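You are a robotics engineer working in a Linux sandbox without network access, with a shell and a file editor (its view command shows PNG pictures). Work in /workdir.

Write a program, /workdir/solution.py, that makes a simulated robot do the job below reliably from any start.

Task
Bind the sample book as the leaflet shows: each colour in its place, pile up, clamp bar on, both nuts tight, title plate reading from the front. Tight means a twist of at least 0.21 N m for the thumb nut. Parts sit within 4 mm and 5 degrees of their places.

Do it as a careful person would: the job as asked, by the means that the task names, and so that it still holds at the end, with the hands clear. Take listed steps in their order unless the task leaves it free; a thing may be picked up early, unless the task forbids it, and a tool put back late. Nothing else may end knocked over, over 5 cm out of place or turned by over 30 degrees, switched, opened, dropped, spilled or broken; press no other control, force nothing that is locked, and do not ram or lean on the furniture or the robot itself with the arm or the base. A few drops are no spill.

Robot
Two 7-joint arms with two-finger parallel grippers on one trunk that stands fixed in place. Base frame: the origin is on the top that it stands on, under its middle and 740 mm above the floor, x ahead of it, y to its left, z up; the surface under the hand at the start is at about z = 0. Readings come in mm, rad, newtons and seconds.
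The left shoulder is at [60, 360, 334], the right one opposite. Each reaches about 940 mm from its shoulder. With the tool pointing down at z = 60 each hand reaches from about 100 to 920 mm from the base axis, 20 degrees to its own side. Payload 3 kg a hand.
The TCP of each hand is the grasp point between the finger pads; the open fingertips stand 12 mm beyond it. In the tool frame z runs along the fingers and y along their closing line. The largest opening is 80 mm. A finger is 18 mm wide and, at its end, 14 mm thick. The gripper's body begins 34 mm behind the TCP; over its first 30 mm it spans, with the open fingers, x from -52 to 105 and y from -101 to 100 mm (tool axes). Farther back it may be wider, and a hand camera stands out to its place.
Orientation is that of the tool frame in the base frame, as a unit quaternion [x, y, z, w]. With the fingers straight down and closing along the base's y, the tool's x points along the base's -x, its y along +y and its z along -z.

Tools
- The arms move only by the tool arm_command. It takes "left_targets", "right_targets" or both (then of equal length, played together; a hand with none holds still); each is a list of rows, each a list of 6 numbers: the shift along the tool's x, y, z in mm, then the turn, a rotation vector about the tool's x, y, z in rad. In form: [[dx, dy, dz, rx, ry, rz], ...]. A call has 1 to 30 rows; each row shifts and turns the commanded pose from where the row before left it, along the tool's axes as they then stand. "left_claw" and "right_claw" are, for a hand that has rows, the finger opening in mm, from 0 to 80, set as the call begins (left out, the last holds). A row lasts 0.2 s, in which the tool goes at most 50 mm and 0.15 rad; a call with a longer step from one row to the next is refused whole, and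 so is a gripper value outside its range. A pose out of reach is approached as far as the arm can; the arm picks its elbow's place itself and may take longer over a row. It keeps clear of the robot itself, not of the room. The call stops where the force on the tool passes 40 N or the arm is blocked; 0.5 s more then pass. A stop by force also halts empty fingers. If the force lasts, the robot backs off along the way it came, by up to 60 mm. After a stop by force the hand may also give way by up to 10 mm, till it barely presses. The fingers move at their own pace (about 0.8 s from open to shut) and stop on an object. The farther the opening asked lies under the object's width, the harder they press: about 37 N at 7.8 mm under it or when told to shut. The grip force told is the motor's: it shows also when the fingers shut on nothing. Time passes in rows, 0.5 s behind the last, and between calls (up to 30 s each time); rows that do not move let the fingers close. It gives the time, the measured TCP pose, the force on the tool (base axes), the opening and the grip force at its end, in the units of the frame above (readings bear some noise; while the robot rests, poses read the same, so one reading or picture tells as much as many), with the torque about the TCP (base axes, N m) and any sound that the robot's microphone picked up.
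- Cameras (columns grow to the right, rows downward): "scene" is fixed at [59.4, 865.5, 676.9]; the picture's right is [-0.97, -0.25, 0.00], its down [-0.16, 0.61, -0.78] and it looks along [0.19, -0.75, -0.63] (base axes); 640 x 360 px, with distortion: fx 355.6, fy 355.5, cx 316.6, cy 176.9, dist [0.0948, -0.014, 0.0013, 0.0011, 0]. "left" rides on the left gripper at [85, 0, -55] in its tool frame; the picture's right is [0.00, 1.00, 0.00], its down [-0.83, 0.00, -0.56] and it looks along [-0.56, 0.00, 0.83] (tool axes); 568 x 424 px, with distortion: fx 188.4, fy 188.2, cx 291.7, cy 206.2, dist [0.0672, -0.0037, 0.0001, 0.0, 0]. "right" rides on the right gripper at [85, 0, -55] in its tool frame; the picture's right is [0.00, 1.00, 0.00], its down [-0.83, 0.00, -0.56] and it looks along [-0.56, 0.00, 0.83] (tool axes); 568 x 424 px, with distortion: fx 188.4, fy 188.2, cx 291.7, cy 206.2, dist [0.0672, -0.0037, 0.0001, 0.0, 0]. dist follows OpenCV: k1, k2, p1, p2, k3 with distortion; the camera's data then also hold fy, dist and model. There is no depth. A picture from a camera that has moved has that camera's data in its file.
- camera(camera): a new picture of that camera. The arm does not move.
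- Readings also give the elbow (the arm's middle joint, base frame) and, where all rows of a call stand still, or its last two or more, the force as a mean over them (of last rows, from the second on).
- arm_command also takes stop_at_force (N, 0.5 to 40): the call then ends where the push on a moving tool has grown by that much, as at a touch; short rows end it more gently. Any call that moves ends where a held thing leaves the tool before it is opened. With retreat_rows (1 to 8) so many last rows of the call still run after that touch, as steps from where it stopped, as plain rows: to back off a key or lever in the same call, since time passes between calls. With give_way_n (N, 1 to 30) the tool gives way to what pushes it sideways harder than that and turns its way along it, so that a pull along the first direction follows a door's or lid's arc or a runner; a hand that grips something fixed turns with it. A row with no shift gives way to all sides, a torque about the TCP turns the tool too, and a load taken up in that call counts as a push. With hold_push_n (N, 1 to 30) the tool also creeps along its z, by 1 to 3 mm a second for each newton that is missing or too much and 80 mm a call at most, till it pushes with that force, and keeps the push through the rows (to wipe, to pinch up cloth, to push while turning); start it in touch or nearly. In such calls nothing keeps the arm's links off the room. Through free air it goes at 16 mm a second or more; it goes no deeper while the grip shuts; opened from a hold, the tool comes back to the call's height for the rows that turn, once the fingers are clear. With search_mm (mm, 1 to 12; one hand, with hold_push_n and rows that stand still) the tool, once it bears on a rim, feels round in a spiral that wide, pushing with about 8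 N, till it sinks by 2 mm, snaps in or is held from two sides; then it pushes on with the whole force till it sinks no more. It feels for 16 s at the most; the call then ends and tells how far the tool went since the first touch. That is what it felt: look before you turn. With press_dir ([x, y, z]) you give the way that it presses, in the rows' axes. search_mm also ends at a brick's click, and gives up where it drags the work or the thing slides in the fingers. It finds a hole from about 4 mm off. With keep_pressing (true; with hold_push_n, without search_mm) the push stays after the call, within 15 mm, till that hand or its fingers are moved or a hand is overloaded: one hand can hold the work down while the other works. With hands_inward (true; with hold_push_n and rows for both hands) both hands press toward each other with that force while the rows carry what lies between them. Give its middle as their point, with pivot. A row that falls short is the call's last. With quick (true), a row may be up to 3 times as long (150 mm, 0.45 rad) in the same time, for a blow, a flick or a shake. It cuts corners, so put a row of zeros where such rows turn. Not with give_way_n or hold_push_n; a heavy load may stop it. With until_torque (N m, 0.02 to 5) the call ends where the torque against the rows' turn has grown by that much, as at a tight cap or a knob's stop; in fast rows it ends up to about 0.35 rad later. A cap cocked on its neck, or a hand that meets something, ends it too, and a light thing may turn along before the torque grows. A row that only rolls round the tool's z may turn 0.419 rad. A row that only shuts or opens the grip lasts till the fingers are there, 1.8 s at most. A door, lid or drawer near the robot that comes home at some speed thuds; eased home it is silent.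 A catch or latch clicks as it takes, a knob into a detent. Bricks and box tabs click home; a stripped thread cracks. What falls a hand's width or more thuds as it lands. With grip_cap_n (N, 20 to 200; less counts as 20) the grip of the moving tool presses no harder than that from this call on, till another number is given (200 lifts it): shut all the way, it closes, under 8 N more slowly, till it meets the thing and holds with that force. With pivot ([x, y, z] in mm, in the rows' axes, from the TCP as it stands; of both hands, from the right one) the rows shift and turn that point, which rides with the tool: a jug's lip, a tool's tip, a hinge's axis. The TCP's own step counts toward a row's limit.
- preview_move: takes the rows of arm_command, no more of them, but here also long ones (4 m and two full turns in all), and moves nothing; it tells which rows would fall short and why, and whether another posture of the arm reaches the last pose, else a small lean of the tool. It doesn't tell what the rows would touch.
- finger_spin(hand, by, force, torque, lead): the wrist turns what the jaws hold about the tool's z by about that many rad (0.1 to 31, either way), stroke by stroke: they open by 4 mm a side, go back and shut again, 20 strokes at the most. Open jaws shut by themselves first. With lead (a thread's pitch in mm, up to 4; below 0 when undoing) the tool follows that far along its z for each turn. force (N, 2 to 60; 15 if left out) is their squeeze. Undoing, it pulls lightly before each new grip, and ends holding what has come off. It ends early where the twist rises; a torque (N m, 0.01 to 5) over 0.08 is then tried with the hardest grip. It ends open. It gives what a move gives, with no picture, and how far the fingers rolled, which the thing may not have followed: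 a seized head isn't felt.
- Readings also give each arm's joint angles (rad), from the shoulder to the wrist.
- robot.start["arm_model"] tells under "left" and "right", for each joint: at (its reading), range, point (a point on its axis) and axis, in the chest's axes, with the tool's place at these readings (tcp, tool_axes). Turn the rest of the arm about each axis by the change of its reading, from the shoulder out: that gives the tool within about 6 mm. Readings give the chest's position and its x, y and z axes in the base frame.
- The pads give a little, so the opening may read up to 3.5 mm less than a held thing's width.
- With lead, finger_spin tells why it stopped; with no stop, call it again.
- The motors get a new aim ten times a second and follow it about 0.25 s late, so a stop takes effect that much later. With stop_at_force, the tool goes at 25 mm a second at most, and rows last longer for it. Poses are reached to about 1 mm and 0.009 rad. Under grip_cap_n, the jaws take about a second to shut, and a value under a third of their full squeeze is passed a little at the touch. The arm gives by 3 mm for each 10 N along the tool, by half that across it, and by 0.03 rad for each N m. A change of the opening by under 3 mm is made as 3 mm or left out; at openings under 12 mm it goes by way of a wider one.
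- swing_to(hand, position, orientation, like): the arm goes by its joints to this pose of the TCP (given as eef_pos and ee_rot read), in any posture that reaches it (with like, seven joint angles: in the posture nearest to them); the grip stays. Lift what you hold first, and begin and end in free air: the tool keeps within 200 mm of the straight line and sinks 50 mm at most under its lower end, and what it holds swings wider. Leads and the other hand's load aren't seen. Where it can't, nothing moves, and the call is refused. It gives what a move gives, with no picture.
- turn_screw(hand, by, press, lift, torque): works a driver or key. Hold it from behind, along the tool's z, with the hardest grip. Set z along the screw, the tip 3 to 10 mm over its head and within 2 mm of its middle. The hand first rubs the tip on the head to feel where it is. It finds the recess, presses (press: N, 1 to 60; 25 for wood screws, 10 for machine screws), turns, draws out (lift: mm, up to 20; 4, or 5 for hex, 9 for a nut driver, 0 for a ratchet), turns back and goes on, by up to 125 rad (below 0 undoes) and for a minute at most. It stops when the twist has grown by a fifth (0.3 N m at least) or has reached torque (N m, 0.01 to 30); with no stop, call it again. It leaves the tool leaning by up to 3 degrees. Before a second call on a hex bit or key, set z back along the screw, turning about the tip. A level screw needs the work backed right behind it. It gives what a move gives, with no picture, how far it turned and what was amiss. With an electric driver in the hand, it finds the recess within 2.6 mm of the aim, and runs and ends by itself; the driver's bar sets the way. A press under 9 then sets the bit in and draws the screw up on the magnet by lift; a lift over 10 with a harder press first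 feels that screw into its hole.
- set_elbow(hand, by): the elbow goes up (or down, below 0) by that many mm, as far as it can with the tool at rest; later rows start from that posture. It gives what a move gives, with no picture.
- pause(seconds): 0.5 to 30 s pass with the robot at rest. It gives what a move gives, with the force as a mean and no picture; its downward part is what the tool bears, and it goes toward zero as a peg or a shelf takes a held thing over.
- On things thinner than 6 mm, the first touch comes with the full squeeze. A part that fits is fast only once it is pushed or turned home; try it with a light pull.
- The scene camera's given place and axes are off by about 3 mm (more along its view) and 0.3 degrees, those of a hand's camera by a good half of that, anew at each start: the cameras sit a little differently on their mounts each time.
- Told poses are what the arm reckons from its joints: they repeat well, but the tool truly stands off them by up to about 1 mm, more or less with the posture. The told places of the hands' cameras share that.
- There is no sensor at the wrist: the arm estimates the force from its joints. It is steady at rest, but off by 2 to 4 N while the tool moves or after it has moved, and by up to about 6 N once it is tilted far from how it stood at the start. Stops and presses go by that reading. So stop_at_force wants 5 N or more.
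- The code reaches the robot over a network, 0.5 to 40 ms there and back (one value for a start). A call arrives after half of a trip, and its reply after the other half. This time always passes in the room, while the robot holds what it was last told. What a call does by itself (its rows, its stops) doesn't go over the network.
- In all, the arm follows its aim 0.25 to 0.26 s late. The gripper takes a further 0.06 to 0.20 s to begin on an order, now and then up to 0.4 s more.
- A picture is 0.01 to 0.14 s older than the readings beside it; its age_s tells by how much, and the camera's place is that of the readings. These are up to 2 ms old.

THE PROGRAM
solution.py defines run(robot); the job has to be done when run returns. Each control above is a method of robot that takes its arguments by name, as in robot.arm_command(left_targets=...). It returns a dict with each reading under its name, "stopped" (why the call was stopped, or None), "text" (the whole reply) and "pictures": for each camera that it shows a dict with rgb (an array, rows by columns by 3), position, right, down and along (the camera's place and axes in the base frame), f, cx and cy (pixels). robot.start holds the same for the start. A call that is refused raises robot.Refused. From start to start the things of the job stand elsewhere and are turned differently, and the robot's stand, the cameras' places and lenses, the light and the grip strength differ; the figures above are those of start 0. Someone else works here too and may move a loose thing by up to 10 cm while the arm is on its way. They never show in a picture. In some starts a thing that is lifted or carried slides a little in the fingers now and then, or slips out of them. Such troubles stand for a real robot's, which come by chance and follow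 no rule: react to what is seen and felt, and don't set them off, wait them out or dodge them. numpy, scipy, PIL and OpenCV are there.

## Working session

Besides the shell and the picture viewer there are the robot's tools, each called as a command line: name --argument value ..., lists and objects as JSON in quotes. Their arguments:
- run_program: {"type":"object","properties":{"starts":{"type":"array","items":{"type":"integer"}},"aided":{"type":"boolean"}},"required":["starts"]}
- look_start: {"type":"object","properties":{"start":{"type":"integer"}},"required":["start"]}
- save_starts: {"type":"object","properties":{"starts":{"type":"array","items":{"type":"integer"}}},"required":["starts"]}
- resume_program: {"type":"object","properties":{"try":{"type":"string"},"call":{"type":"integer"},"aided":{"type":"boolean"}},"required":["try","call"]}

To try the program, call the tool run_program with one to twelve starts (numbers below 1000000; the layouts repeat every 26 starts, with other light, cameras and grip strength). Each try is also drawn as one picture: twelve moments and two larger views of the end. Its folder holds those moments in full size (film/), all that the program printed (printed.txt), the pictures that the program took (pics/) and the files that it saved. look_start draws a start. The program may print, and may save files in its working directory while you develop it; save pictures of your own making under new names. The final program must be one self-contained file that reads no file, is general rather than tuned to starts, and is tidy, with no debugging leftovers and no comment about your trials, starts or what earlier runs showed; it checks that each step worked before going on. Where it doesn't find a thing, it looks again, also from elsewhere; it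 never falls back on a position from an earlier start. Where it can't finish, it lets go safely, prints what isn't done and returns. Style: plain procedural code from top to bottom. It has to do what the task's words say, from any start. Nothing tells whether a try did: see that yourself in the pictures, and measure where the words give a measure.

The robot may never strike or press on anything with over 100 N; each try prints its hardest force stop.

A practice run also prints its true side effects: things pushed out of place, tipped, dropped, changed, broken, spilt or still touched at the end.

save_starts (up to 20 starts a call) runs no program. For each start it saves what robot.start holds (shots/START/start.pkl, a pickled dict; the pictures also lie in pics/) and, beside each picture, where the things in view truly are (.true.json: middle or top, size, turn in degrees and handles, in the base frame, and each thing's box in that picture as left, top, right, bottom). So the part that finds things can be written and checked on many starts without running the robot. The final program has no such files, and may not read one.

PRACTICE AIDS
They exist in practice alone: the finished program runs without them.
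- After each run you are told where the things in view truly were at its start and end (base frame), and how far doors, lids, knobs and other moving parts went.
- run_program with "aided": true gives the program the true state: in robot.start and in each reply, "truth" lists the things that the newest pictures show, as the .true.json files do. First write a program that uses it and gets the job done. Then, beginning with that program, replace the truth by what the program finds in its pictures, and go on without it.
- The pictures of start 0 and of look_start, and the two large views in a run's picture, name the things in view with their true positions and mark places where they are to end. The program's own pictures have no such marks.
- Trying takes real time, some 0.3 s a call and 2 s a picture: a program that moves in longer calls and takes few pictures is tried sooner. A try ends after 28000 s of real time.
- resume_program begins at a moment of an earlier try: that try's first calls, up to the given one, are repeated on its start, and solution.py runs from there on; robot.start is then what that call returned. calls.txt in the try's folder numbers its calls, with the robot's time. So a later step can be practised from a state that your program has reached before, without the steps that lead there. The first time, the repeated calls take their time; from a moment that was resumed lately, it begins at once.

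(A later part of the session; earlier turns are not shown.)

```bash
cd /workdir; cat dev/p1.py
```

```text
"""Bind the sample book: ten swatches, the clamp bar, two thumb nuts, the title plate.

Lengths are in mm and angles in degrees. A pose is a 4 x 4 matrix in the base frame.
A part's own frame lies in the middle of its underside, with x along its length
(toward a swatch's head, or the way that the title reads) and z up.
"""
import itertools

import cv2
import numpy as np
from scipy.optimize import least_squares
from scipy.spatial.transform import Rotation

# ---------------------------------------------------------------- the kit

BOARD_TOP = 10.0
POST_X = 88.0
POSTS = ((-57, 79), (-29, 66), (29, 66), (57, 79))      # y on the board, height of the tip
POST_TOP = 79.0
BAR_SEAT = BOARD_TOP + 45.5
TIGHT = 0.32                                            # N m; the task's 0.21 and a margin for the reading's noise
HEAD_COLOUR = (0.28, 0.28, 0.29)
BRASS = (0.85, 0.64, 0.23)
BRIGHTER = np.full(3, 0.58)

# The leaflet's steps in their order: name, length, colour against the table, pile, layer.
SWATCHES = (
    ("brown", 160, (0.51, 0.36, 0.25), -43, 0), ("grey", 160, (0.51, 0.51, 0.52), 43, 0),
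    ("blue", 138, (0.26, 0.37, 0.63), -43, 1), ("red", 138, (0.69, 0.25, 0.23), 43, 1),
    ("orange", 116, (0.92, 0.47, 0.20), -43, 2), ("beige", 116, (0.92, 0.80, 0.58), 43, 2),
    ("purple", 94, (0.46, 0.29, 0.56), -43, 3), ("green", 94, (0.32, 0.50, 0.36), 43, 3),
    ("yellow", 72, (0.92, 0.76, 0.21), -43, 4), ("black", 72, (0.21, 0.21, 0.22), 43, 4),
)
# Each part: its kind, size, colour, holes (x, y), and place on the board (x, y, z, yaw).
PARTS = {name + " swatch": dict(kind="swatch", size=(length, 55, 9), colour=colour,
                                holes=[(length / 2 - 12, y) for y in (-14, 14)],
                                place=(POST_X + 12 - length / 2, pile, BOARD_TOP + 9 * layer, 0))
         for name, length, colour, pile, layer in SWATCHES}
PARTS["clamp bar"] = dict(kind="bar", size=(170, 24, 10), holes=[(y, 0) for y, _ in POSTS],
                          place=(POST_X, 0, BAR_SEAT, 90))
for _name, _y in (("first nut", -57), ("second nut", 57)):
    PARTS[_name] = dict(kind="nut", size=(27.4, 27.4, 15), colour=BRASS, holes=[(0, 0)],
                        place=(POST_X, _y, BAR_SEAT + 10, 0))
PARTS["title plate"] = dict(kind="plate", size=(120, 24, 13), holes=[], place=(-86.2, 0, BOARD_TOP, -90))
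BOARD = dict(kind="board", size=(220, 190, BOARD_TOP), colour=(0.35, 0.39, 0.47), holes=[])

# The title as it reads, in cells of 1 x 2 mm.
TITLE = (
    ".######..#####...####..######..###...###...####.######.....#####..#####..###....#####.###.#########..#####..",
    ".###.##.###.###.######.###.##.#####.#####.#####..####.....##############.###...######.###.#################.",
    ".###.##.###.###.##..##.######.#####.#####.######..###.....###.######.###.###...###.######.##########.###....",
    ".###.##.###.###.##..##.######.###########.######..###.....###....###.###.###...###.######.#########...####..",
    ".###.##.###.###.##..##.###.##.###.###.###.######..###.....###.######.###.###...###.##.###.######.######.###.",
    ".######..######.######.###.##.###.###.###.######..###.....#######.######.####..######.######.###.###.######.",
    "..####....###....####...##.##..#...#...#..##..##..##........###....####..#####..####....###...##.##...####..",
)
LEAFLET_UP = np.array([0.454, 0, 0.891])                # up along its leaning face
SHOULDER = {"left": np.array([60.0, 360, 334]), "right": np.array([60.0, -360, 334])}
SIDE = {"left": 1, "right": -1}


# ---------------------------------------------------------------- geometry

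def frame(x=0.0, y=0.0, z=0.0, yaw=0.0):
    c, s = np.cos(np.radians(yaw)), np.sin(np.radians(yaw))
    return np.array([[c, -s, 0, x], [s, c, 0, y], [0, 0, 1, z], [0, 0, 0, 1.0]])


def nudge(step):
    """The pose change of a shift (mm) and a rotation vector (degrees)."""
    pose = frame(*step[:3])
    pose[:3, :3] = cv2.Rodrigues(np.radians(np.array(step[3:], float)))[0]
    return pose


def tool_pose(point, yaw, lean=0.0):
    """Fingers down, with the camera behind them as seen along yaw; a lean lifts the camera."""
    return frame(*point, yaw) @ nudge([0, 0, 0, 0, 180 + lean, 0])


def inverse(pose):
    return np.linalg.inv(pose)


def moved(pose, points):
    return np.asarray(points, float) @ pose[:3, :3].T + pose[:3, 3]


def yaw_of(pose):
    return np.degrees(np.arctan2(-pose[0, 1], pose[1, 1]))


def tilt_of(pose):
    return np.degrees(np.arccos(np.clip(pose[2, 2], -1, 1)))


def wrap(angle, low=-180):
    return (angle - low) % 360 + low


def lattice(xs, ys, zs=(0,)):
    return np.array(list(itertools.product(xs, ys, zs)), float)


def ring(radius, count, centre=(0, 0)):
    angles = np.arange(count) * 2 * np.pi / count
    return np.stack([centre[0] + radius * np.cos(angles), centre[1] + radius * np.sin(angles), 0 * angles], 1)


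def finger_boxes(gap):
    """Both fingers as boxes in the tool frame, each x0, x1, y0, y1, z0, z1."""
    return [(-half, half, *sorted((side * gap / 2, side * (gap / 2 + thick))), z0, z1) for side in (1, -1)
            for half, thick, z0, z1 in ((9, 14.5, -4, 12), (10, 21, -18, -4), (11, 27, -34, -18))]


def box_corners(box):
    return lattice(box[0:2], box[2:4], box[4:6])


def part_box(part, margin=0.0):
    length, width, height = part["size"]
    return -length / 2 - margin, length / 2 + margin, -width / 2 - margin, width / 2 + margin, 0, height


# ---------------------------------------------------------------- pictures

def project(view, points):
    """Pixels of base-frame points; those that the lens cannot show land far outside."""
    local = (points - view["pose"][:3, 3]) @ view["pose"][:3, :3]
    depth = np.maximum(local[..., 2], 1e-3)
    x, y = local[..., 0] / depth, local[..., 1] / depth
    k1, k2, p1, p2, k3 = view["dist"]
    r2 = np.minimum(x * x + y * y, 6)
    gain = 1 + r2 * (k1 + r2 * (k2 + r2 * k3))
    u = view["f"] * (x * gain + 2 * p1 * x * y + p2 * (r2 + 2 * x * x)) + view["cx"]
    v = view["fy"] * (y * gain + 2 * p2 * x * y + p1 * (r2 + 2 * y * y)) + view["cy"]
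    return np.clip(np.stack([u, v], -1), -5000, 5000)


def sample(image, pixels, how=cv2.INTER_LINEAR):
    """The image's values at a list or a table of pixels; zero outside."""
    table = pixels.astype(np.float32)
    if table.ndim == 2:
        return cv2.remap(image, table[None], None, how)[0]
    return cv2.remap(image, table, None, how)


def hide(view, points, margin=3):
    """The view with whatever lies behind the hull of these points left out."""
    points = np.vstack([points + (np.roll(points, k, 0) - points) * t for k in (1, 2, 3, 4) for t in (0, 0.3, 0.6)])
    points = points[(points - view["pose"][:3, 3]) @ view["pose"][:3, 2] > 5]
    mask = view["mask"].copy()
    if len(points) > 2:
        hull = cv2.convexHull(project(view, points).round().astype(np.int32))
        cv2.fillConvexPoly(mask, hull, 0)
        cv2.polylines(mask, [hull], True, 0, 2 * margin + 1)
    return dict(view, mask=mask)


def make_view(picture, tool, gap, mount):
    """A hand camera's picture with its pose put right by mount, and the gripper masked."""
    told = frame(*picture["position"])
    told[:3, :3] = np.column_stack([picture["right"], picture["down"], picture["along"]])
    view = {key: picture[key] for key in ("f", "fy", "cx", "cy", "dist")}
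    view.update(told=told, pose=told @ mount, tool=tool,
                rgb=cv2.GaussianBlur(picture["rgb"].astype(np.float32), (0, 0), 0.6),
                mask=np.zeros(picture["rgb"].shape[:2], np.uint8))
    body = project(view, moved(tool, [[22, 0, -34]]))[0, 1]
    view["mask"][4:int(body), 4:-4] = 1
    for box in finger_boxes(gap):
        view = hide(view, moved(tool, box_corners(box)), 2)
    return view


# ---------------------------------------------------------------- finding things

def tint_and_light(rgb):
    logs = np.log(rgb)
    return logs[..., [0, 2]] - logs[..., [1]], np.log(rgb.mean(-1))


def table_tint(views):
    """The colour cast of one camera: that of the grey table, which fills most of what it sees below."""
    tints = []
    for view in views:
        pixels = project(view, lattice(np.arange(160, 500, 15), np.arange(-450, 450, 15)))
        seen = sample(view["mask"], pixels, cv2.INTER_NEAREST) > 0
        tints.append(tint_and_light(sample(view["rgb"], pixels)[seen] + 1)[0])
    return np.median(np.vstack(tints), 0)


def ground_map(view, centre, tint, height=10.0):
    """The picture laid flat about a centre, with each colour told against the table around it."""
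    step = float(np.clip((view["pose"][2, 3] - height) / 150, 1.2, 2.2))
    origin = np.array(centre[:2]) - 200 * step
    xs, ys = np.meshgrid(origin[0] + np.arange(400) * step, origin[1] + np.arange(400) * step)
    points = np.dstack([xs, ys, 0 * xs + height])
    pixels = project(view, points)
    away = np.hypot(xs - view["pose"][0, 3], ys - view["pose"][1, 3]) / (view["pose"][2, 3] - height)
    seen = (sample(view["mask"], pixels, cv2.INTER_NEAREST) > 0) & (away < 2)
    hue, light = tint_and_light(sample(view["rgb"], pixels) + 1)
    hue -= tint.astype(np.float32)
    plain = seen & (np.abs(hue).max(2) < 0.09)
    level = np.percentile(light[plain], 70) if plain.sum() > 2000 else np.log(170)
    table = (plain & (np.abs(light - level + 0.1) < 0.35)).astype(np.float32)
    window = (int(90 / step),) * 2
    light -= (cv2.blur(light * table, window) + 0.02 * level) / (cv2.blur(table, window) + 0.02)
    return dict(hue=hue, light=light, seen=seen, origin=origin, step=step, away=away)


def likeness(ground, what):
    """A map from 0 to 1 of how much the ground looks like a colour or a named feature."""
    hue, light = ground["hue"], ground["light"]
    if isinstance(what, str):
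        size = int(13 / ground["step"]) | 1
        paper = cv2.morphologyEx(light, cv2.MORPH_CLOSE, np.ones((size, size), np.uint8))
        grey = np.clip(2 - np.abs(hue).max(2) / 0.22, 0, 1)
        return {"ink": np.clip((paper - light) / 0.25, 0, 1),
                "pale": np.clip((light + 0.65) / 0.3, 0, 1) * np.clip(1 - (paper - light) / 0.3, 0, 1) * grey,
                "paper": np.clip((paper + 0.3) / 0.25, 0, 1) * grey,
                "gold": np.clip((hue[..., 0] - hue[..., 1]) / 0.3, 0, 1)}[what]
    want_hue, want_light = tint_and_light(np.array(what, np.float32))
    strength = np.linalg.norm(want_hue)
    along = want_hue / (strength + 1e-6)
    off = hue - want_hue
    off -= (off @ along)[..., None] * along * np.float32(strength / (0.6 + strength))
    spread = 0.33 if what in (BRASS, HEAD_COLOUR) else 0.25
    return np.exp(-0.5 * ((off ** 2).sum(2) / (0.09 + 0.04 * strength) ** 2 + ((light - want_light) / spread) ** 2))


def probes(part):
    """What tells a part: groups of (colour or feature, wanted there or not, points). The first is its core."""
    length, width, _ = part["size"]
    x, y, colour = length / 2, width / 2, part.get("colour")
    if part["kind"] == "swatch":
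        return [(colour, True, lattice(np.linspace(7 - x, x - 31, 6), (-20, -7, 7, 20))),
                (HEAD_COLOUR, True, lattice((x - 17, x - 6), (-23, 0, 23))),
                (colour, False, lattice(np.linspace(8 - x, x - 32, 4), (-y - 7, y + 7))),
                (colour, False, lattice((-x - 10,), (-18, 0, 18))),
                (HEAD_COLOUR, False, lattice((x + 10,), (-18, 0, 18))),
                ("gold", True, np.vstack([ring(4.5, 4, hole) for hole in part["holes"]]))]
    if part["kind"] == "nut":
        return [(colour, True, ring(9, 8)), (colour, False, ring(21, 12)), ("ink", True, lattice((0,), (0,)))]
    if part["kind"] == "bar":
        return [("ink", True, lattice((x,), (0,))) for x, _ in part["holes"]] + [
            ("pale", True, lattice((-76, -68, 68, 76), (0,))),
            ("pale", True, lattice((-43, -18, -9, 0, 9, 18, 43), (-3, 3))),
            ("pale", True, lattice((-57, -29, 29, 57), (-8.5, 8.5)))]
    if part["kind"] == "plate":
        return [("ink", True, lattice(np.linspace(*ends, 6), (-4, 0, 4))) for ends in ((-50, -28), (-24, -2), (6, 26), (30, 50))] + [
            ("paper", True, lattice(np.linspace(-55, 55, 8), (-8.5, 0, 8.5))),
            ("ink", False, lattice(np.linspace(-50, 50, 8), (-9.5, 9.5))),
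            ("ink", False, lattice((-57, 57), (-5, 0, 5)))]
    return [(colour, True, lattice((-x + 6, -x / 2, 0, x / 2, x - 6), (-y + 7, -y / 2, 0, y / 2, y - 7))),
            (colour, False, lattice(np.linspace(-x, x, 6), (-y - 8, y + 8))),
            (colour, False, lattice((-x - 8, x + 8), np.linspace(-y, y, 6)))]


def match(ground, groups, places):
    """How well each place (x, y, yaw) fits the groups of (map, points): mostly by the worst group."""
    c, s = np.cos(np.radians(places[:, 2:])), np.sin(np.radians(places[:, 2:]))
    fits = []
    for image, points in groups:
        xs = places[:, :1] + c * points[:, 0] - s * points[:, 1]
        ys = places[:, 1:2] + s * points[:, 0] + c * points[:, 1]
        fits.append(sample(image, (np.dstack([xs, ys]) - ground["origin"]) / ground["step"]).mean(1))
    return 0.5 * np.min(fits, 0) + 0.5 * np.prod(fits, 0) ** (1 / len(fits))


def search(ground, part, count=1):
    """The best few places of a part in a ground map, as (score, pose)."""
    groups = []
    for what, wanted, points in probes(part):
        image = likeness(ground, what)
        groups.append((np.where(ground["seen"], image if wanted else 1 - image, 0.2 if wanted else 0.7).astype(np.float32), points))
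    core, points = groups[0]
    size = 5 if part["kind"] == "bar" else 0.7 * part["size"][1]
    lure = cv2.blur(core, (max(1, int(size / ground["step"])),) * 2)
    lure -= 0.4 * cv2.blur(core, (int(4 * size / ground["step"]),) * 2)
    stride = max(1, round(part["size"][1] / 7 / ground["step"])) if part["kind"] != "bar" else 2
    lure = lure[::stride, ::stride]
    rows, columns = np.unravel_index(np.argsort(-lure, None)[:400], lure.shape)
    anchors = ground["origin"] + np.column_stack([columns, rows]) * stride * ground["step"]
    yaws = {"nut": [0], "board": np.arange(-44, 45, 4), "bar": np.arange(0, 360, 2.5)}.get(part["kind"], np.arange(0, 360, 5))
    offset = points.mean(0)
    places = np.vstack([np.column_stack([anchors - moved(frame(yaw=yaw), offset)[:2], np.full(len(anchors), yaw)])
                        for yaw in yaws])
    scores = np.concatenate([match(ground, groups, some) for some in np.array_split(places, 4)])
    steps = lattice(np.arange(-2, 3), np.arange(-2, 3), np.arange(-2, 3) * (part["kind"] != "nut"))
    found = []
    for _ in range(count + 2):
        start = place = places[scores.argmax()]
        for scale in (3, 3, 2, 2, 1):
            near = place + steps * scale
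            fits = match(ground, groups, near)
            place = near[fits > fits.max() - 0.005].mean(0)
        found.append((float(fits.max()), frame(place[0], place[1], 0, place[2])))
        scores[(np.hypot(*(places[:, :2] - start[:2]).T) < 26) & (np.abs(wrap(places[:, 2] - start[2])) < 60)] = 0
    return sorted(found, key=lambda entry: -entry[0])[:count]


# ---------------------------------------------------------------- fitting edges

def edges(part, eye, held=False):
    """A part's telling edges as seen from the eye: rows of point, outward direction, and the colour
    that grows outward across the edge (zero where any change of colour counts)."""
    length, width, height = part["size"]
    kind, rows = part["kind"], []

    def add(points, outward, colour=(0, 0, 0)):
        rows.append(np.hstack([points, np.broadcast_to(outward, points.shape), np.broadcast_to(colour, points.shape)]))

    for hole in part["holes"]:
        outward = ring(1, 12)
        if kind == "swatch":
            add(ring(5.7, 12, hole) + [0, 0, height], outward, (-0.7, -0.4, 0.6))
        else:
            add(ring(3.2 if kind == "nut" else 3.6, 12, hole) + [0, 0, height], outward, BRIGHTER)
    if kind == "nut":
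        outward = ring(1, 36)
        points = outward * length / 2
        points[:, 2] = np.where(outward @ eye > length / 2, 5, height)          # the head stands on a collar
        add(points, outward, (-0.55, -0.25, 0.8))
        return np.vstack(rows)
    if kind == "plate" and held:
        add(lattice((-52.7,), (-5, -3, -1, 1, 3, 5), (height,)), (-1, 0, 0), BRIGHTER)      # where the title begins
        add(lattice((52.7,), (-4, -3, 3, 3.5), (height,)), (1, 0, 0), BRIGHTER)              # and where it ends
    for axis, sign in itertools.product((0, 1), (1, -1)):
        outward = np.eye(3)[axis] * sign
        half, span = part["size"][axis] / 2, part["size"][1 - axis] / 2 - 3
        points = outward * half + np.outer(np.linspace(-span, span, int(np.clip(span / 2, 6, 40))), np.eye(3)[1 - axis])
        facing = eye @ outward > half + 0.17 * eye[2] * (kind == "swatch")
        points[:, 2] = 0 if facing and (kind in ("swatch", "board") or kind == "plate" and held) else height
        colour = {"board": 1, "plate": 0 if held else -1}.get(kind, 0) * BRIGHTER
        if kind == "swatch" and not facing:
            points[:, 2] -= np.where(points[:, 0] < length / 2 - 24, 0.6, 0.2)      # rounded pile, sunk head
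        elif kind == "swatch" and held:
            colour = BRIGHTER                                                       # its backing is black
        add(points, outward, colour)
    return np.vstack(rows)


def find_edges(view, pose, model, reach):
    """Where the model's edges show within reach pixels: (model points, pixels, normals),
    which of the model's rows these are, and which rows were in view."""
    points, outward = model[:, :3], model[:, 3:6]
    pixels = project(view, moved(pose, points))
    along = project(view, moved(pose, points + 0.3 * np.cross([0, 0, 1], outward))) - pixels
    along /= np.linalg.norm(along, axis=1, keepdims=True) + 1e-9
    normals = along[:, ::-1] * [1, -1]
    normals *= np.sign(((project(view, moved(pose, points + 0.3 * outward)) - pixels) * normals).sum(1))[:, None]
    offsets = np.arange(-reach - 1, reach + 1.01, 0.25)
    lines = pixels[:, None] + offsets[None, :, None] * normals[:, None]
    profiles = sum(sample(view["rgb"], lines + k * along[:, None], cv2.INTER_CUBIC) for k in (-0.6, 0.6)) / 2
    change, offsets = profiles[:, 6:] - profiles[:, :-6], offsets[3:-3]
    strength = np.where(model[:, 6:].any(1)[:, None], (change * model[:, None, 6:]).sum(2), np.linalg.norm(change, axis=2))
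    peaks = (strength[:, 1:-1] >= strength[:, :-2]) & (strength[:, 1:-1] > strength[:, 2:])
    rating = peaks * strength[:, 1:-1] * np.exp(-0.5 * (offsets[1:-1] / reach) ** 2)
    best, index = rating.argmax(1) + 1, np.arange(len(points))
    a, b, c = (strength[index, best + k] for k in (-1, 0, 1))
    shift = offsets[best] + 0.25 * np.clip((a - c) / (2 * (a - 2 * b + c) - 1e-6), -1, 1)
    found = pixels + shift[:, None] * normals
    visible = (sample(view["mask"], pixels, cv2.INTER_NEAREST) > 0) & (sample(view["mask"], found, cv2.INTER_NEAREST) > 0)
    good = visible & (rating.max(1) > 4)
    return (points[good], found[good], normals[good]), good, visible


def misses(view, pose, found):
    points, pixels, normals = found
    return ((project(view, moved(pose, points)) - pixels) * normals).sum(1)


def soften(values, scale):
    """Residuals whose squares grow only slowly beyond the scale, so that stray edges count little."""
    return np.sign(values) * np.sqrt(np.log1p((values / scale) ** 2))


def fit(view, part, guess, spread, reaches=(5, 3, 1.5, 1.5), held=False):
    """Draw a guessed pose onto the picture's edges. spread: how far each of its six numbers may be off.
    Returns the pose and the share of edges that agree with it, lengthwise or crosswise, whichever is less."""
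    step, spread = np.zeros(6), np.array(spread, float)
    for reach in reaches:
        pose = guess @ nudge(step)
        model = edges(part, moved(inverse(pose), view["pose"][:3, 3]), held)
        found, good, visible = find_edges(view, pose, model, reach)
        if len(found[0]) < 12:
            return guess, 0.0
        step = least_squares(lambda s: np.append(0.6 * soften(misses(view, guess @ nudge(s), found), reach / 4), s / spread),
                             step, method="lm", max_nfev=60).x
    pose = guess @ nudge(step)
    good[good] = np.abs(misses(view, pose, found)) < 0.8
    ends = np.abs(model[:, 3]) > 0.6
    return pose, float(min(good[rows].sum() / max(visible[rows].sum(), 0.3 * rows.sum()) for rows in (ends, ~ends)))


def title_reads(view, pose):
    """How much better the lettering fits this pose than the one turned half round; -1 to 1 or so."""
    letters = cv2.GaussianBlur(np.array([[cell == "#" for cell in row] for row in TITLE], np.float32), (0, 0), 0.8, sigmaY=0.4)
    letters -= cv2.blur(letters, (9, 1))
    xs, ys = np.meshgrid(np.arange(-53.5, 54), np.arange(6, -7, -2))
    best = []
    for turn in (0, 180):
        scores = []
        for dx, dy in itertools.product(np.arange(-2, 2.1, 0.5), (-0.7, 0, 0.7)):
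            pixels = project(view, moved(pose @ frame(dx, dy, 0, turn), np.dstack([xs, ys, 0 * xs + 13])))
            ink = -sample(view["rgb"], pixels).mean(2)
            seen = cv2.erode(sample(view["mask"], pixels, cv2.INTER_NEAREST), np.ones((1, 9), np.uint8)) > 0
            ink = (ink - cv2.blur(ink, (9, 1))) * seen
            scores.append((ink * letters).sum() / (np.linalg.norm(ink) * np.linalg.norm(letters) + 1e-6))
        best.append(max(scores))
    return best[0] - best[1]


def calibrate(views, board):
    """How a camera truly sits on its hand, from views of the board between which the wrist has turned.
    Returns that correction and the board's pose."""
    spread = np.array([3, 3, 3, 0.3, 0.3, 0.3, 20, 20, 0.1, 0.15, 0.15, 10])
    guess, step = frame(*board[:2, 3], 0, yaw_of(board)), np.zeros(12)

    def mounted(s):
        return [dict(view, pose=view["told"] @ nudge(s[:6])) for view in views]

    for reach in (9, 5, 2.5, 1.5):
        pose = guess @ nudge(step[6:])
        found = [find_edges(view, pose, edges(BOARD, moved(inverse(pose), view["pose"][:3, 3])), reach)[0]
                 for view in mounted(step)]
        step = least_squares(lambda s: np.concatenate(
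            [0.6 * soften(misses(view, guess @ nudge(s[6:]), hits), reach / 4) for view, hits in zip(mounted(s), found)]
            + [s / spread]), step, method="lm", max_nfev=120).x
    return nudge(step[:6]), guess @ nudge(step[6:])


def find_leaflet(views, board):
    """The pose of the foot of the leaflet's face, by the two dark pictures in its lowest row; None if unseen."""
    dark = np.vstack([lattice((0,), (-152, -125, -99), (18, 34, 66, 81)), lattice((0,), (10, 28, 46), (35, 50, 65))])
    pale = np.vstack([lattice((0,), (-161, -90, -45, 85), (20, 40, 60, 80)), lattice((0,), (-145, -125, -105), (8,))])
    dark, pale = (points * [0, 1, 0] + points[:, 2:] * LEAFLET_UP for points in (dark, pale))
    feet = board[:3, 3] * [1, 1, 0] + lattice(np.arange(150, 231, 2), np.arange(-120, 121, 2))
    total, count = 0.0, 0.3
    for view in views:
        pixels = project(view, feet[:, None] + np.vstack([pale, dark]))
        seen = sample(view["mask"], pixels, cv2.INTER_NEAREST)
        light = view["rgb"].mean(2)
        darkness = np.clip(1.6 - 2 * light / cv2.dilate(light, np.ones((41, 41), np.uint8)).clip(1), 0, 1)
        total, count = total + seen * (sample(darkness, pixels) - 0.4), count + seen
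    darkness = total / count
    scores = darkness[:, len(pale):].mean(1) - darkness[:, :len(pale)].mean(1)
    return frame(*feet[scores.argmax()]) if scores.max() > 0.35 else None


def leaflet_corners(foot):
    return moved(foot, [(x, y, z) for y in (-210, 210) for x, z in ((0, 0), (135, 265), (193, 0))])
```

```bash
cd /workdir; cat dev/p2.py | head -380
```

```text
# ---------------------------------------------------------------- room to move

# The hand without its fingers: body, side box, camera, wrist. Each is x0, x1, y0, y1, z0, z1 in the tool frame.
HAND_BOXES = [(-30, 30, -101, 101, -115, -34), (-52, -30, -20, 20, -90, -50), (30, 112, -20, 20, -100, -50),
              (-65, 65, -65, 65, -260, -115)]
BACK_OFF = 70           # a grip begins and ends this far back along the fingers


def place_of(job, name):
    return job["board"] @ frame(*PARTS[name]["place"])


def top_points(part, pose):
    """Points on a part's top, as rows of x, y, z and a radius of nought."""
    length, width, height = part["size"]
    if part["kind"] == "nut":
        points = np.vstack([ring(14, 12), ring(7, 6)]) + [0, 0, height]
    else:
        points = lattice(np.linspace(-length / 2, length / 2, length // 9 + 1),
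                         np.linspace(-width / 2, width / 2, width // 9 + 1), (height,))
    return np.column_stack([moved(pose, points), np.zeros(len(points))])


def obstacles(job, without=None):
    """Everything that a hand must keep off, as balls: rows of x, y, z and radius."""
    def balls(points, radius):
        return np.column_stack([points, np.full(len(points), radius)])

    heights = np.arange(0, 420, 15)
    found = [balls(lattice((60,), (-360, 360), heights), 101), balls(lattice((0,), (0,), heights), 33)]
    if job["board"] is not None:
        posts = [(POST_X, y, z) for y, tip in POSTS for z in np.arange(tip - 3, 10, -6)]
        found += [top_points(BOARD, job["board"]), balls(moved(job["board"], posts), 3)]
    if job["leaflet"] is not None:
        face = np.array([LEAFLET_UP * up + [0, y, 0] for up in np.arange(0, 298, 16.5) for y in range(-210, 211, 15)])
        stand = [(x, y, z) for x, y, z in lattice(range(0, 194, 16), (-210, 210), range(0, 266, 16)) if x > z * 0.51]
        found.append(balls(moved(job["leaflet"], np.vstack([face, stand])), 4))
    found += [top_points(PARTS[name], pose) for name, pose in {**job["loose"], **job["placed"]}.items() if name != without]
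    return np.vstack(found)


def distance_to_boxes(pose, boxes, balls):
    boxes, local = np.array(boxes, float), (balls[:, :3] - pose[:3, 3]) @ pose[:3, :3]
    out = np.maximum(boxes[:, None, ::2] - local, local - boxes[:, None, 1::2])
    return (np.linalg.norm(np.maximum(out, 0), axis=2) + np.minimum(out.max(2), 0) - balls[:, 3]).min(initial=99)


def wrist_of(hand, tool):
    """Where the wrist is with the elbow up."""
    along = tool[:3, 2]
    flange = tool[:3, 3] - 207 * along
    outward = flange - SHOULDER[hand]
    outward -= (outward @ along) * along
    return flange - 88 * outward / np.linalg.norm(outward)


def to_polar(hand, tool):
    """A tool pose about its own shoulder: radius, bearing, height, turn of the wrist, lean."""
    x, y = tool[:2, 3] - SHOULDER[hand][:2]
    bearing = np.degrees(np.arctan2(y, x))
    turn = wrap(yaw_of(tool) - bearing, -180 - 45 * SIDE[hand])
    return np.array([np.hypot(x, y), bearing, tool[2, 3], turn, np.degrees(np.arctan2(tool[2, 0], -tool[2, 2]))])


def from_polar(hand, polar):
    radius, bearing, height, turn, lean = polar
    x, y, _ = SHOULDER[hand] + moved(frame(yaw=bearing), [radius, 0, 0])
    return tool_pose((x, y, height), bearing + turn, lean)


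def in_reach(hand, tool, slack=0):
    stretch = np.linalg.norm(wrist_of(hand, tool) - SHOULDER[hand])
    turn = to_polar(hand, tool)[3] * SIDE[hand]
    return 213 - slack < stretch < 700 + slack and -195 - slack < turn < 105 + slack


def clearance(job, hand, tool, gap, balls, load=None):
    """The least room between the hand, its forearm or its load and the things around.
    load is a part and its pose in the tool frame."""
    boxes = HAND_BOXES + finger_boxes(gap)
    near = balls[np.linalg.norm(balls[:, :3] - moved(tool, [0, 0, -100]), axis=1) < 200 + balls[:, 3]]
    corners = moved(tool, np.vstack([box_corners(box) for box in HAND_BOXES]))
    room = min(distance_to_boxes(tool, boxes, near), corners[:, 2].min())
    if load is not None:
        slim = np.column_stack([near[:, :3], near[:, 3].clip(0, 70)])
        room = min(room, distance_to_boxes(tool @ load[1], [part_box(load[0])], slim))
        corners = np.vstack([corners, moved(tool @ load[1], box_corners(part_box(load[0])))])
    if job["table"] is not None:
        low = corners[corners[:, 2] < 280]
        room = min(room, job["table"][0] + 405 - corners[:, 0].max(), 690 - np.abs(low[:, 1] - job["table"][1]).max(initial=0))
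    wrist = wrist_of(hand, tool)
    half = np.linalg.norm(wrist - SHOULDER[hand]) / 2
    elbow = (wrist + SHOULDER[hand]) / 2 + [0, 0, np.sqrt(max(355 ** 2 - half ** 2, 0))]
    tall = balls[(balls[:, 2] > 100) & (balls[:, 3] < 10), :3]
    for share in (0, 0.2, 0.4):
        room = min(room, np.linalg.norm(tall - wrist - share * (elbow - wrist), axis=1).min(initial=999) - 75)
    return room


# ---------------------------------------------------------------- moving

def tool_now(job, hand):
    pose = frame(*job["reading"][hand + "_eef_pos"])
    pose[:3, :3] = Rotation.from_quat(job["reading"][hand + "_ee_rot"]).as_matrix()
    return pose


def gap_now(job, hand):
    return job["reading"][hand + "_finger_gap"]


def rows_through(poses, pace, turn=0.14):
    rows = []
    for start, end in zip(poses, poses[1:]):
        shift = start[:3, :3].T @ (end[:3, 3] - start[:3, 3])
        spin = Rotation.from_matrix(start[:3, :3].T @ end[:3, :3]).as_rotvec()
        count = int(np.ceil(max(1, np.linalg.norm(shift) / pace, np.linalg.norm(spin) / turn)))
        for k in range(count):
            step = Rotation.from_rotvec(-spin * k / count).apply(shift / count)
            rows.append([float(value) for value in (*step, *spin / count)])
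    return rows


def command(job, hand, rows, **options):
    """Play rows; False if the arm was stopped on the way."""
    for first in range(0, len(rows), 30):
        job["reading"] = job["robot"].arm_command(**{hand + "_targets": rows[first:first + 30]}, **options)
        if job["reading"]["stopped"]:
            return False
    return True


def move(job, hand, poses, pace=45.0, **options):
    """Go through the poses in straight lines, pace mm in each row."""
    return command(job, hand, rows_through([tool_now(job, hand), *poses], pace), **options)


def shift(job, hand, by, pace=20.0, **options):
    return move(job, hand, [frame(*by) @ tool_now(job, hand)], pace, **options)


def settle(job, hand, goal):
    """Go to a nearby pose and take out what the arm falls short by."""
    for _ in range(4):
        if not move(job, hand, [goal], 15):
            return False
        left = inverse(goal) @ tool_now(job, hand)
        if np.linalg.norm(moved(left, ring(40, 4))[:, :2] - ring(40, 4)[:, :2], axis=1).max() < 0.55:
            break
    return True


def set_fingers(job, hand, gap):
    command(job, hand, [[0.0] * 6], **{hand + "_claw": float(np.clip(gap, 0, 80))})


def arm_can(job, hand, poses):
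    """Whether the arm itself can go through these poses from where it is."""
    rows = rows_through([tool_now(job, hand), *poses], 4000, 7)
    try:
        return "every row is in reach" in job["robot"].preview_move(**{hand + "_targets": rows})["text"]
    except job["robot"].Refused:
        return False


def sweep(hand, corners):
    """Poses a row apart along a chain of polar poses."""
    poses = []
    for start, end in zip(corners, corners[1:]):
        step = end - start
        length = np.linalg.norm([step[0], step[2], np.radians(step[1]) * max(start[0], end[0])])
        count = int(np.ceil(max(length / 40, np.hypot(step[1] + step[3], step[4]) / 7.5)))
        poses += [from_polar(hand, start + step * k / count) for k in range(1, count + 1)]
    return poses


def travel(job, hand, goal, load=None, then=(), without=None):
    """Take the hand to a pose in free air by the lowest clear way, if it can go on from there through then.
    False if there is no such way or the arm was stopped."""
    now, balls, gap = tool_now(job, hand), obstacles(job, without), gap_now(job, hand)
    ends = [to_polar(hand, now), to_polar(hand, goal)]
    room = min(12, clearance(job, hand, now, gap, balls, load) - 1, clearance(job, hand, goal, gap, balls, load) - 1)
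    for floor, inner, outer in ((0, 0, 999), (125, 0, 999), (125, 380, 999), (125, 380, 420), (200, 380, 420),
                                (330, 330, 999), (330, 380, 420)):
        vias = [np.array([np.clip(end[0], inner, outer), end[1], max(end[2], floor), *end[3:]]) for end in ends]
        poses = sweep(hand, [ends[0], *vias, ends[1]]) + [goal]
        if (all(in_reach(hand, pose, 8) for pose in poses[2:])
                and all(clearance(job, hand, pose, gap, balls, load) >= room for pose in poses)
                and arm_can(job, hand, poses[::-(len(poses) // 24 + 1)][::-1] + list(then))):
            return move(job, hand, poses)
    return False


def park(job, hand):
    """Put an empty hand out of the way, high up at its own side."""
    goal = from_polar(hand, (400, 62 * SIDE[hand], 340, 0, 0))
    if np.linalg.norm(tool_now(job, hand)[:3, 3] - goal[:3, 3]) < 15 or travel(job, hand, goal):
        return True
    return move(job, hand, [tool_now(job, hand) @ frame(z=-60)], 20) and travel(job, hand, goal)


def other(hand):
    return "left" if hand == "right" else "right"


# ---------------------------------------------------------------- looking

SURVEY = ((400, 60, 340, 0, 35), (420, 22, 340, 0, 30), (500, 8, 350, 0, 8), (420, -22, 340, 0, 30), (420, -62, 340, 0, 30))
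SECOND_SURVEY = ((380, 35, 330, -70, 25), (560, 25, 330, -90, 25), (520, -5, 330, -150, 30), (380, -5, 330, -70, 25),
                 (400, -45, 330, -120, 25), (480, -50, 330, 20, 10))
SURE = {"swatch": 1.05, "bar": 1.35, "nut": 1.1, "plate": 1.15, "board": 1.2}     # least trust for a finding to count


def look(job, hand):
    picture = job["robot"].camera(camera=hand)["pictures"][hand]
    return make_view(picture, tool_now(job, hand), gap_now(job, hand), job["mount"][hand])


def tour(job, stops):
    """Pictures from a row of high poses, by one hand after the other: a list of (hand, view)."""
    views = []
    for hand, side in SIDE.items():
        park(job, other(hand))
        for stop in stops:
            if travel(job, hand, from_polar(hand, np.array(stop) * [1, side, 1, side, 1])):
                views.append((hand, look(job, hand)))
    return views


def spot(job, hand, view, names, centre=None):
    """What one view shows of the named loose parts: a list of (trust, name, pose)."""
    view = hide(view, leaflet_corners(job["leaflet"]))
    for name, pose in job["placed"].items():
        view = hide(view, moved(pose, box_corners(part_box(PARTS[name]))), 1)
    ground = ground_map(view, view["pose"][:2, 3] if centre is None else centre, job["tint"][hand])
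    found = []
    for name in names:
        part = PARTS[name]
        for score, pose in search(ground, part, 4 if part["kind"] == "nut" else 1):
            if score > 0.5 and (np.abs(pose[:2, 3] - job["table"]) < (400, 600)).all():
                pose, agreed = fit(view, part, pose, (5, 5, 2, 0.5, 0.5, 5))
                if score * (1 + agreed) > SURE[part["kind"]]:
                    found.append((score * (1 + agreed), name, pose))
    return found


def record(job, findings):
    """Enter the most trusted finding of each part; the two nuts are alike, so each keeps to its nearest."""
    done = set()
    for _, name, pose in sorted(findings, key=lambda finding: -finding[0]):
        if PARTS[name]["kind"] == "nut":
            nuts = [nut for nut in PARTS if PARTS[nut]["kind"] == "nut" and nut not in job["placed"]]
            name = min(nuts, key=lambda nut: np.linalg.norm((job["loose"][nut] - pose)[:2, 3]) if nut in job["loose"] else 25)
        if name not in done:
            done.add(name)
            job["loose"][name] = pose
    return done


def wanted(job):
    return [name for name in PARTS if name not in job["placed"]]


def survey(job, views):
    job["loose"] = {}
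    record(job, [finding for hand, view in views for finding in spot(job, hand, view, wanted(job))])


def find_board(job, hand, view):
    """The board's pose in one view with the trust in it."""
    score, pose = search(ground_map(view, view["pose"][:2, 3], job["tint"][hand]), BOARD)[0]
    pose, agreed = fit(view, BOARD, pose, (8, 8, 2, 0.3, 0.3, 5))
    return score * (1 + agreed), pose


def get_bearings(job):
    """Raise the hands, find the board and the leaflet, calibrate both cameras and find the parts."""
    for hand in SIDE:
        x, _, z = tool_now(job, hand)[:3, 3]
        shift(job, hand, (0, 0, max(380 - z, 0)), 40)
        shift(job, hand, (min(520 - x, 0), 0, 0), 40)
        set_fingers(job, hand, 80)
    for hand in ("left", "right", "left"):
        park(job, hand)
    views = []
    for stops in (SURVEY, SECOND_SURVEY):
        views += tour(job, stops)
        job["tint"] = {hand: table_tint([view for seer, view in views if seer == hand]) for hand in SIDE}
        trust, board = max((find_board(job, hand, view) for hand, view in views), key=lambda finding: finding[0])
        job["leaflet"] = find_leaflet([view for _, view in views], board)
        if trust > SURE["board"] and job["leaflet"] is not None:
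            break
    else:
        return False
    job["board"], job["table"] = board, board[:2, 3].copy()
    for hand in ("right", "left"):
        park(job, other(hand))
        above, turned = to_polar(hand, tool_pose((*job["table"], 190), 0)), []
        for turn in (60, -30, -120):
            if travel(job, hand, from_polar(hand, (*above[:3], turn * SIDE[hand], 0))):
                turned.append(look(job, hand))
        if len(turned) < 2:
            return False
        job["mount"][hand], job["board"] = calibrate(turned, job["board"])
    survey(job, [(hand, dict(view, pose=view["told"] @ job["mount"][hand])) for hand, view in views])
    return True


def look_for(job, name):
    """Look for a part that is not where it was: from above its last place, then all over the table."""
    last = job["loose"].pop(name, None)
    if last is not None:
        hand = "left" if last[1, 3] > 0 else "right"
        park(job, other(hand))
        radius, bearing = to_polar(hand, last)[:2]
        for turn, height in ((0, 230), (-90 * SIDE[hand], 310)):
            if travel(job, hand, from_polar(hand, (np.clip(radius, 360, 520), bearing, height, turn, 15))):
                record(job, spot(job, hand, look(job, hand), wanted(job), last[:2, 3]))
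                if name in job["loose"]:
                    return True
    views = []
    for stops in (SURVEY, SECOND_SURVEY):
        views += tour(job, stops)
        survey(job, views)
        if name in job["loose"]:
            return True
    return False


# ---------------------------------------------------------------- choosing a grip

def grip_pose(part, along, turn, lean):
    """The tool's pose in a part's frame, with the fingertips just above its underside."""
    tips = {"plate": 5.0, "nut": 3.0}.get(part["kind"], 2.0)
    return tool_pose((along, 0, tips + 12 * np.cos(np.radians(lean)) + 9 * abs(np.sin(np.radians(lean)))), turn, lean)


def seat_for(job, name, hand, grip):
    """The pose in which this hand, with this grip, can set the part in its place; None if it cannot."""
    part, balls = PARTS[name], obstacles(job, name)
    if part["kind"] == "nut":
        upright = tilt_of(grip) > 176
        return place_of(job, name) @ frame(yaw=-yaw_of(grip)) if upright else None
    for turn in (0, 180) if part["kind"] == "bar" else (0,):
        seat = place_of(job, name) @ frame(yaw=turn)
        poses = [frame(z=2) @ seat @ grip, frame(z=95 - seat[2, 3]) @ seat @ grip, viewing_pose(job, seat @ grip, seat)]
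        if all(in_reach(hand, pose, -5) and clearance(job, hand, pose, part["size"][1] + 8, balls) > 0.3 for pose in poses):
            return seat
    return None


def viewing_pose(job, tool, seat):
    """The tool, turned as it will be at the seat, over the board where its camera sees all four edges."""
    pose = frame(z=98 - seat[2, 3]) @ tool
    camera = moved(pose, [85, 0, -55])
    ahead = pose[:3, :3] @ [-0.56, 0, 0.83]
    aim = camera + ahead * (camera[2] - BOARD_TOP) / -ahead[2]
    return frame(*(job["board"][:2, 3] - aim[:2])) @ pose


def grips(job, name, pose):
    """Ways to take a part that lies at pose, the best first: (hand, grip, finger gap)."""
    part, balls = PARTS[name], obstacles(job, name)
    length, width, _ = part["size"]
    nut = part["kind"] == "nut"
    options = []
    for hand, turn, lean, share in itertools.product(SIDE, range(0, 360, 15) if nut else (0, 180), (0, 8, 15, -8, -15, 23, 30, 40),
                                                     (0,) if nut else np.linspace(-1, 1, 9)):
        grip = grip_pose(part, share * (length / 2 - 11), turn, lean)
        if in_reach(hand, pose @ grip) and in_reach(hand, pose @ grip @ frame(z=-BACK_OFF)):
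            radius, _, _, wrist, _ = to_polar(hand, pose @ grip)
            cost = abs(lean) / 8 + 3 * abs(share) + max(radius - 450, 0) / 250 + abs(wrist) / 250
            options.append((cost, hand, grip))
    for spare, room in ((20, 5), (12, 3), (7, 1.2)):
        for cost, hand, grip in sorted(options, key=lambda option: option[0]):
            if (cost < 2 or spare < 20) and all(
                    clearance(job, hand, pose @ grip @ frame(z=-back), width + spare, balls) > room for back in (0, 25, BACK_OFF)):
                yield hand, grip, width + spare
```

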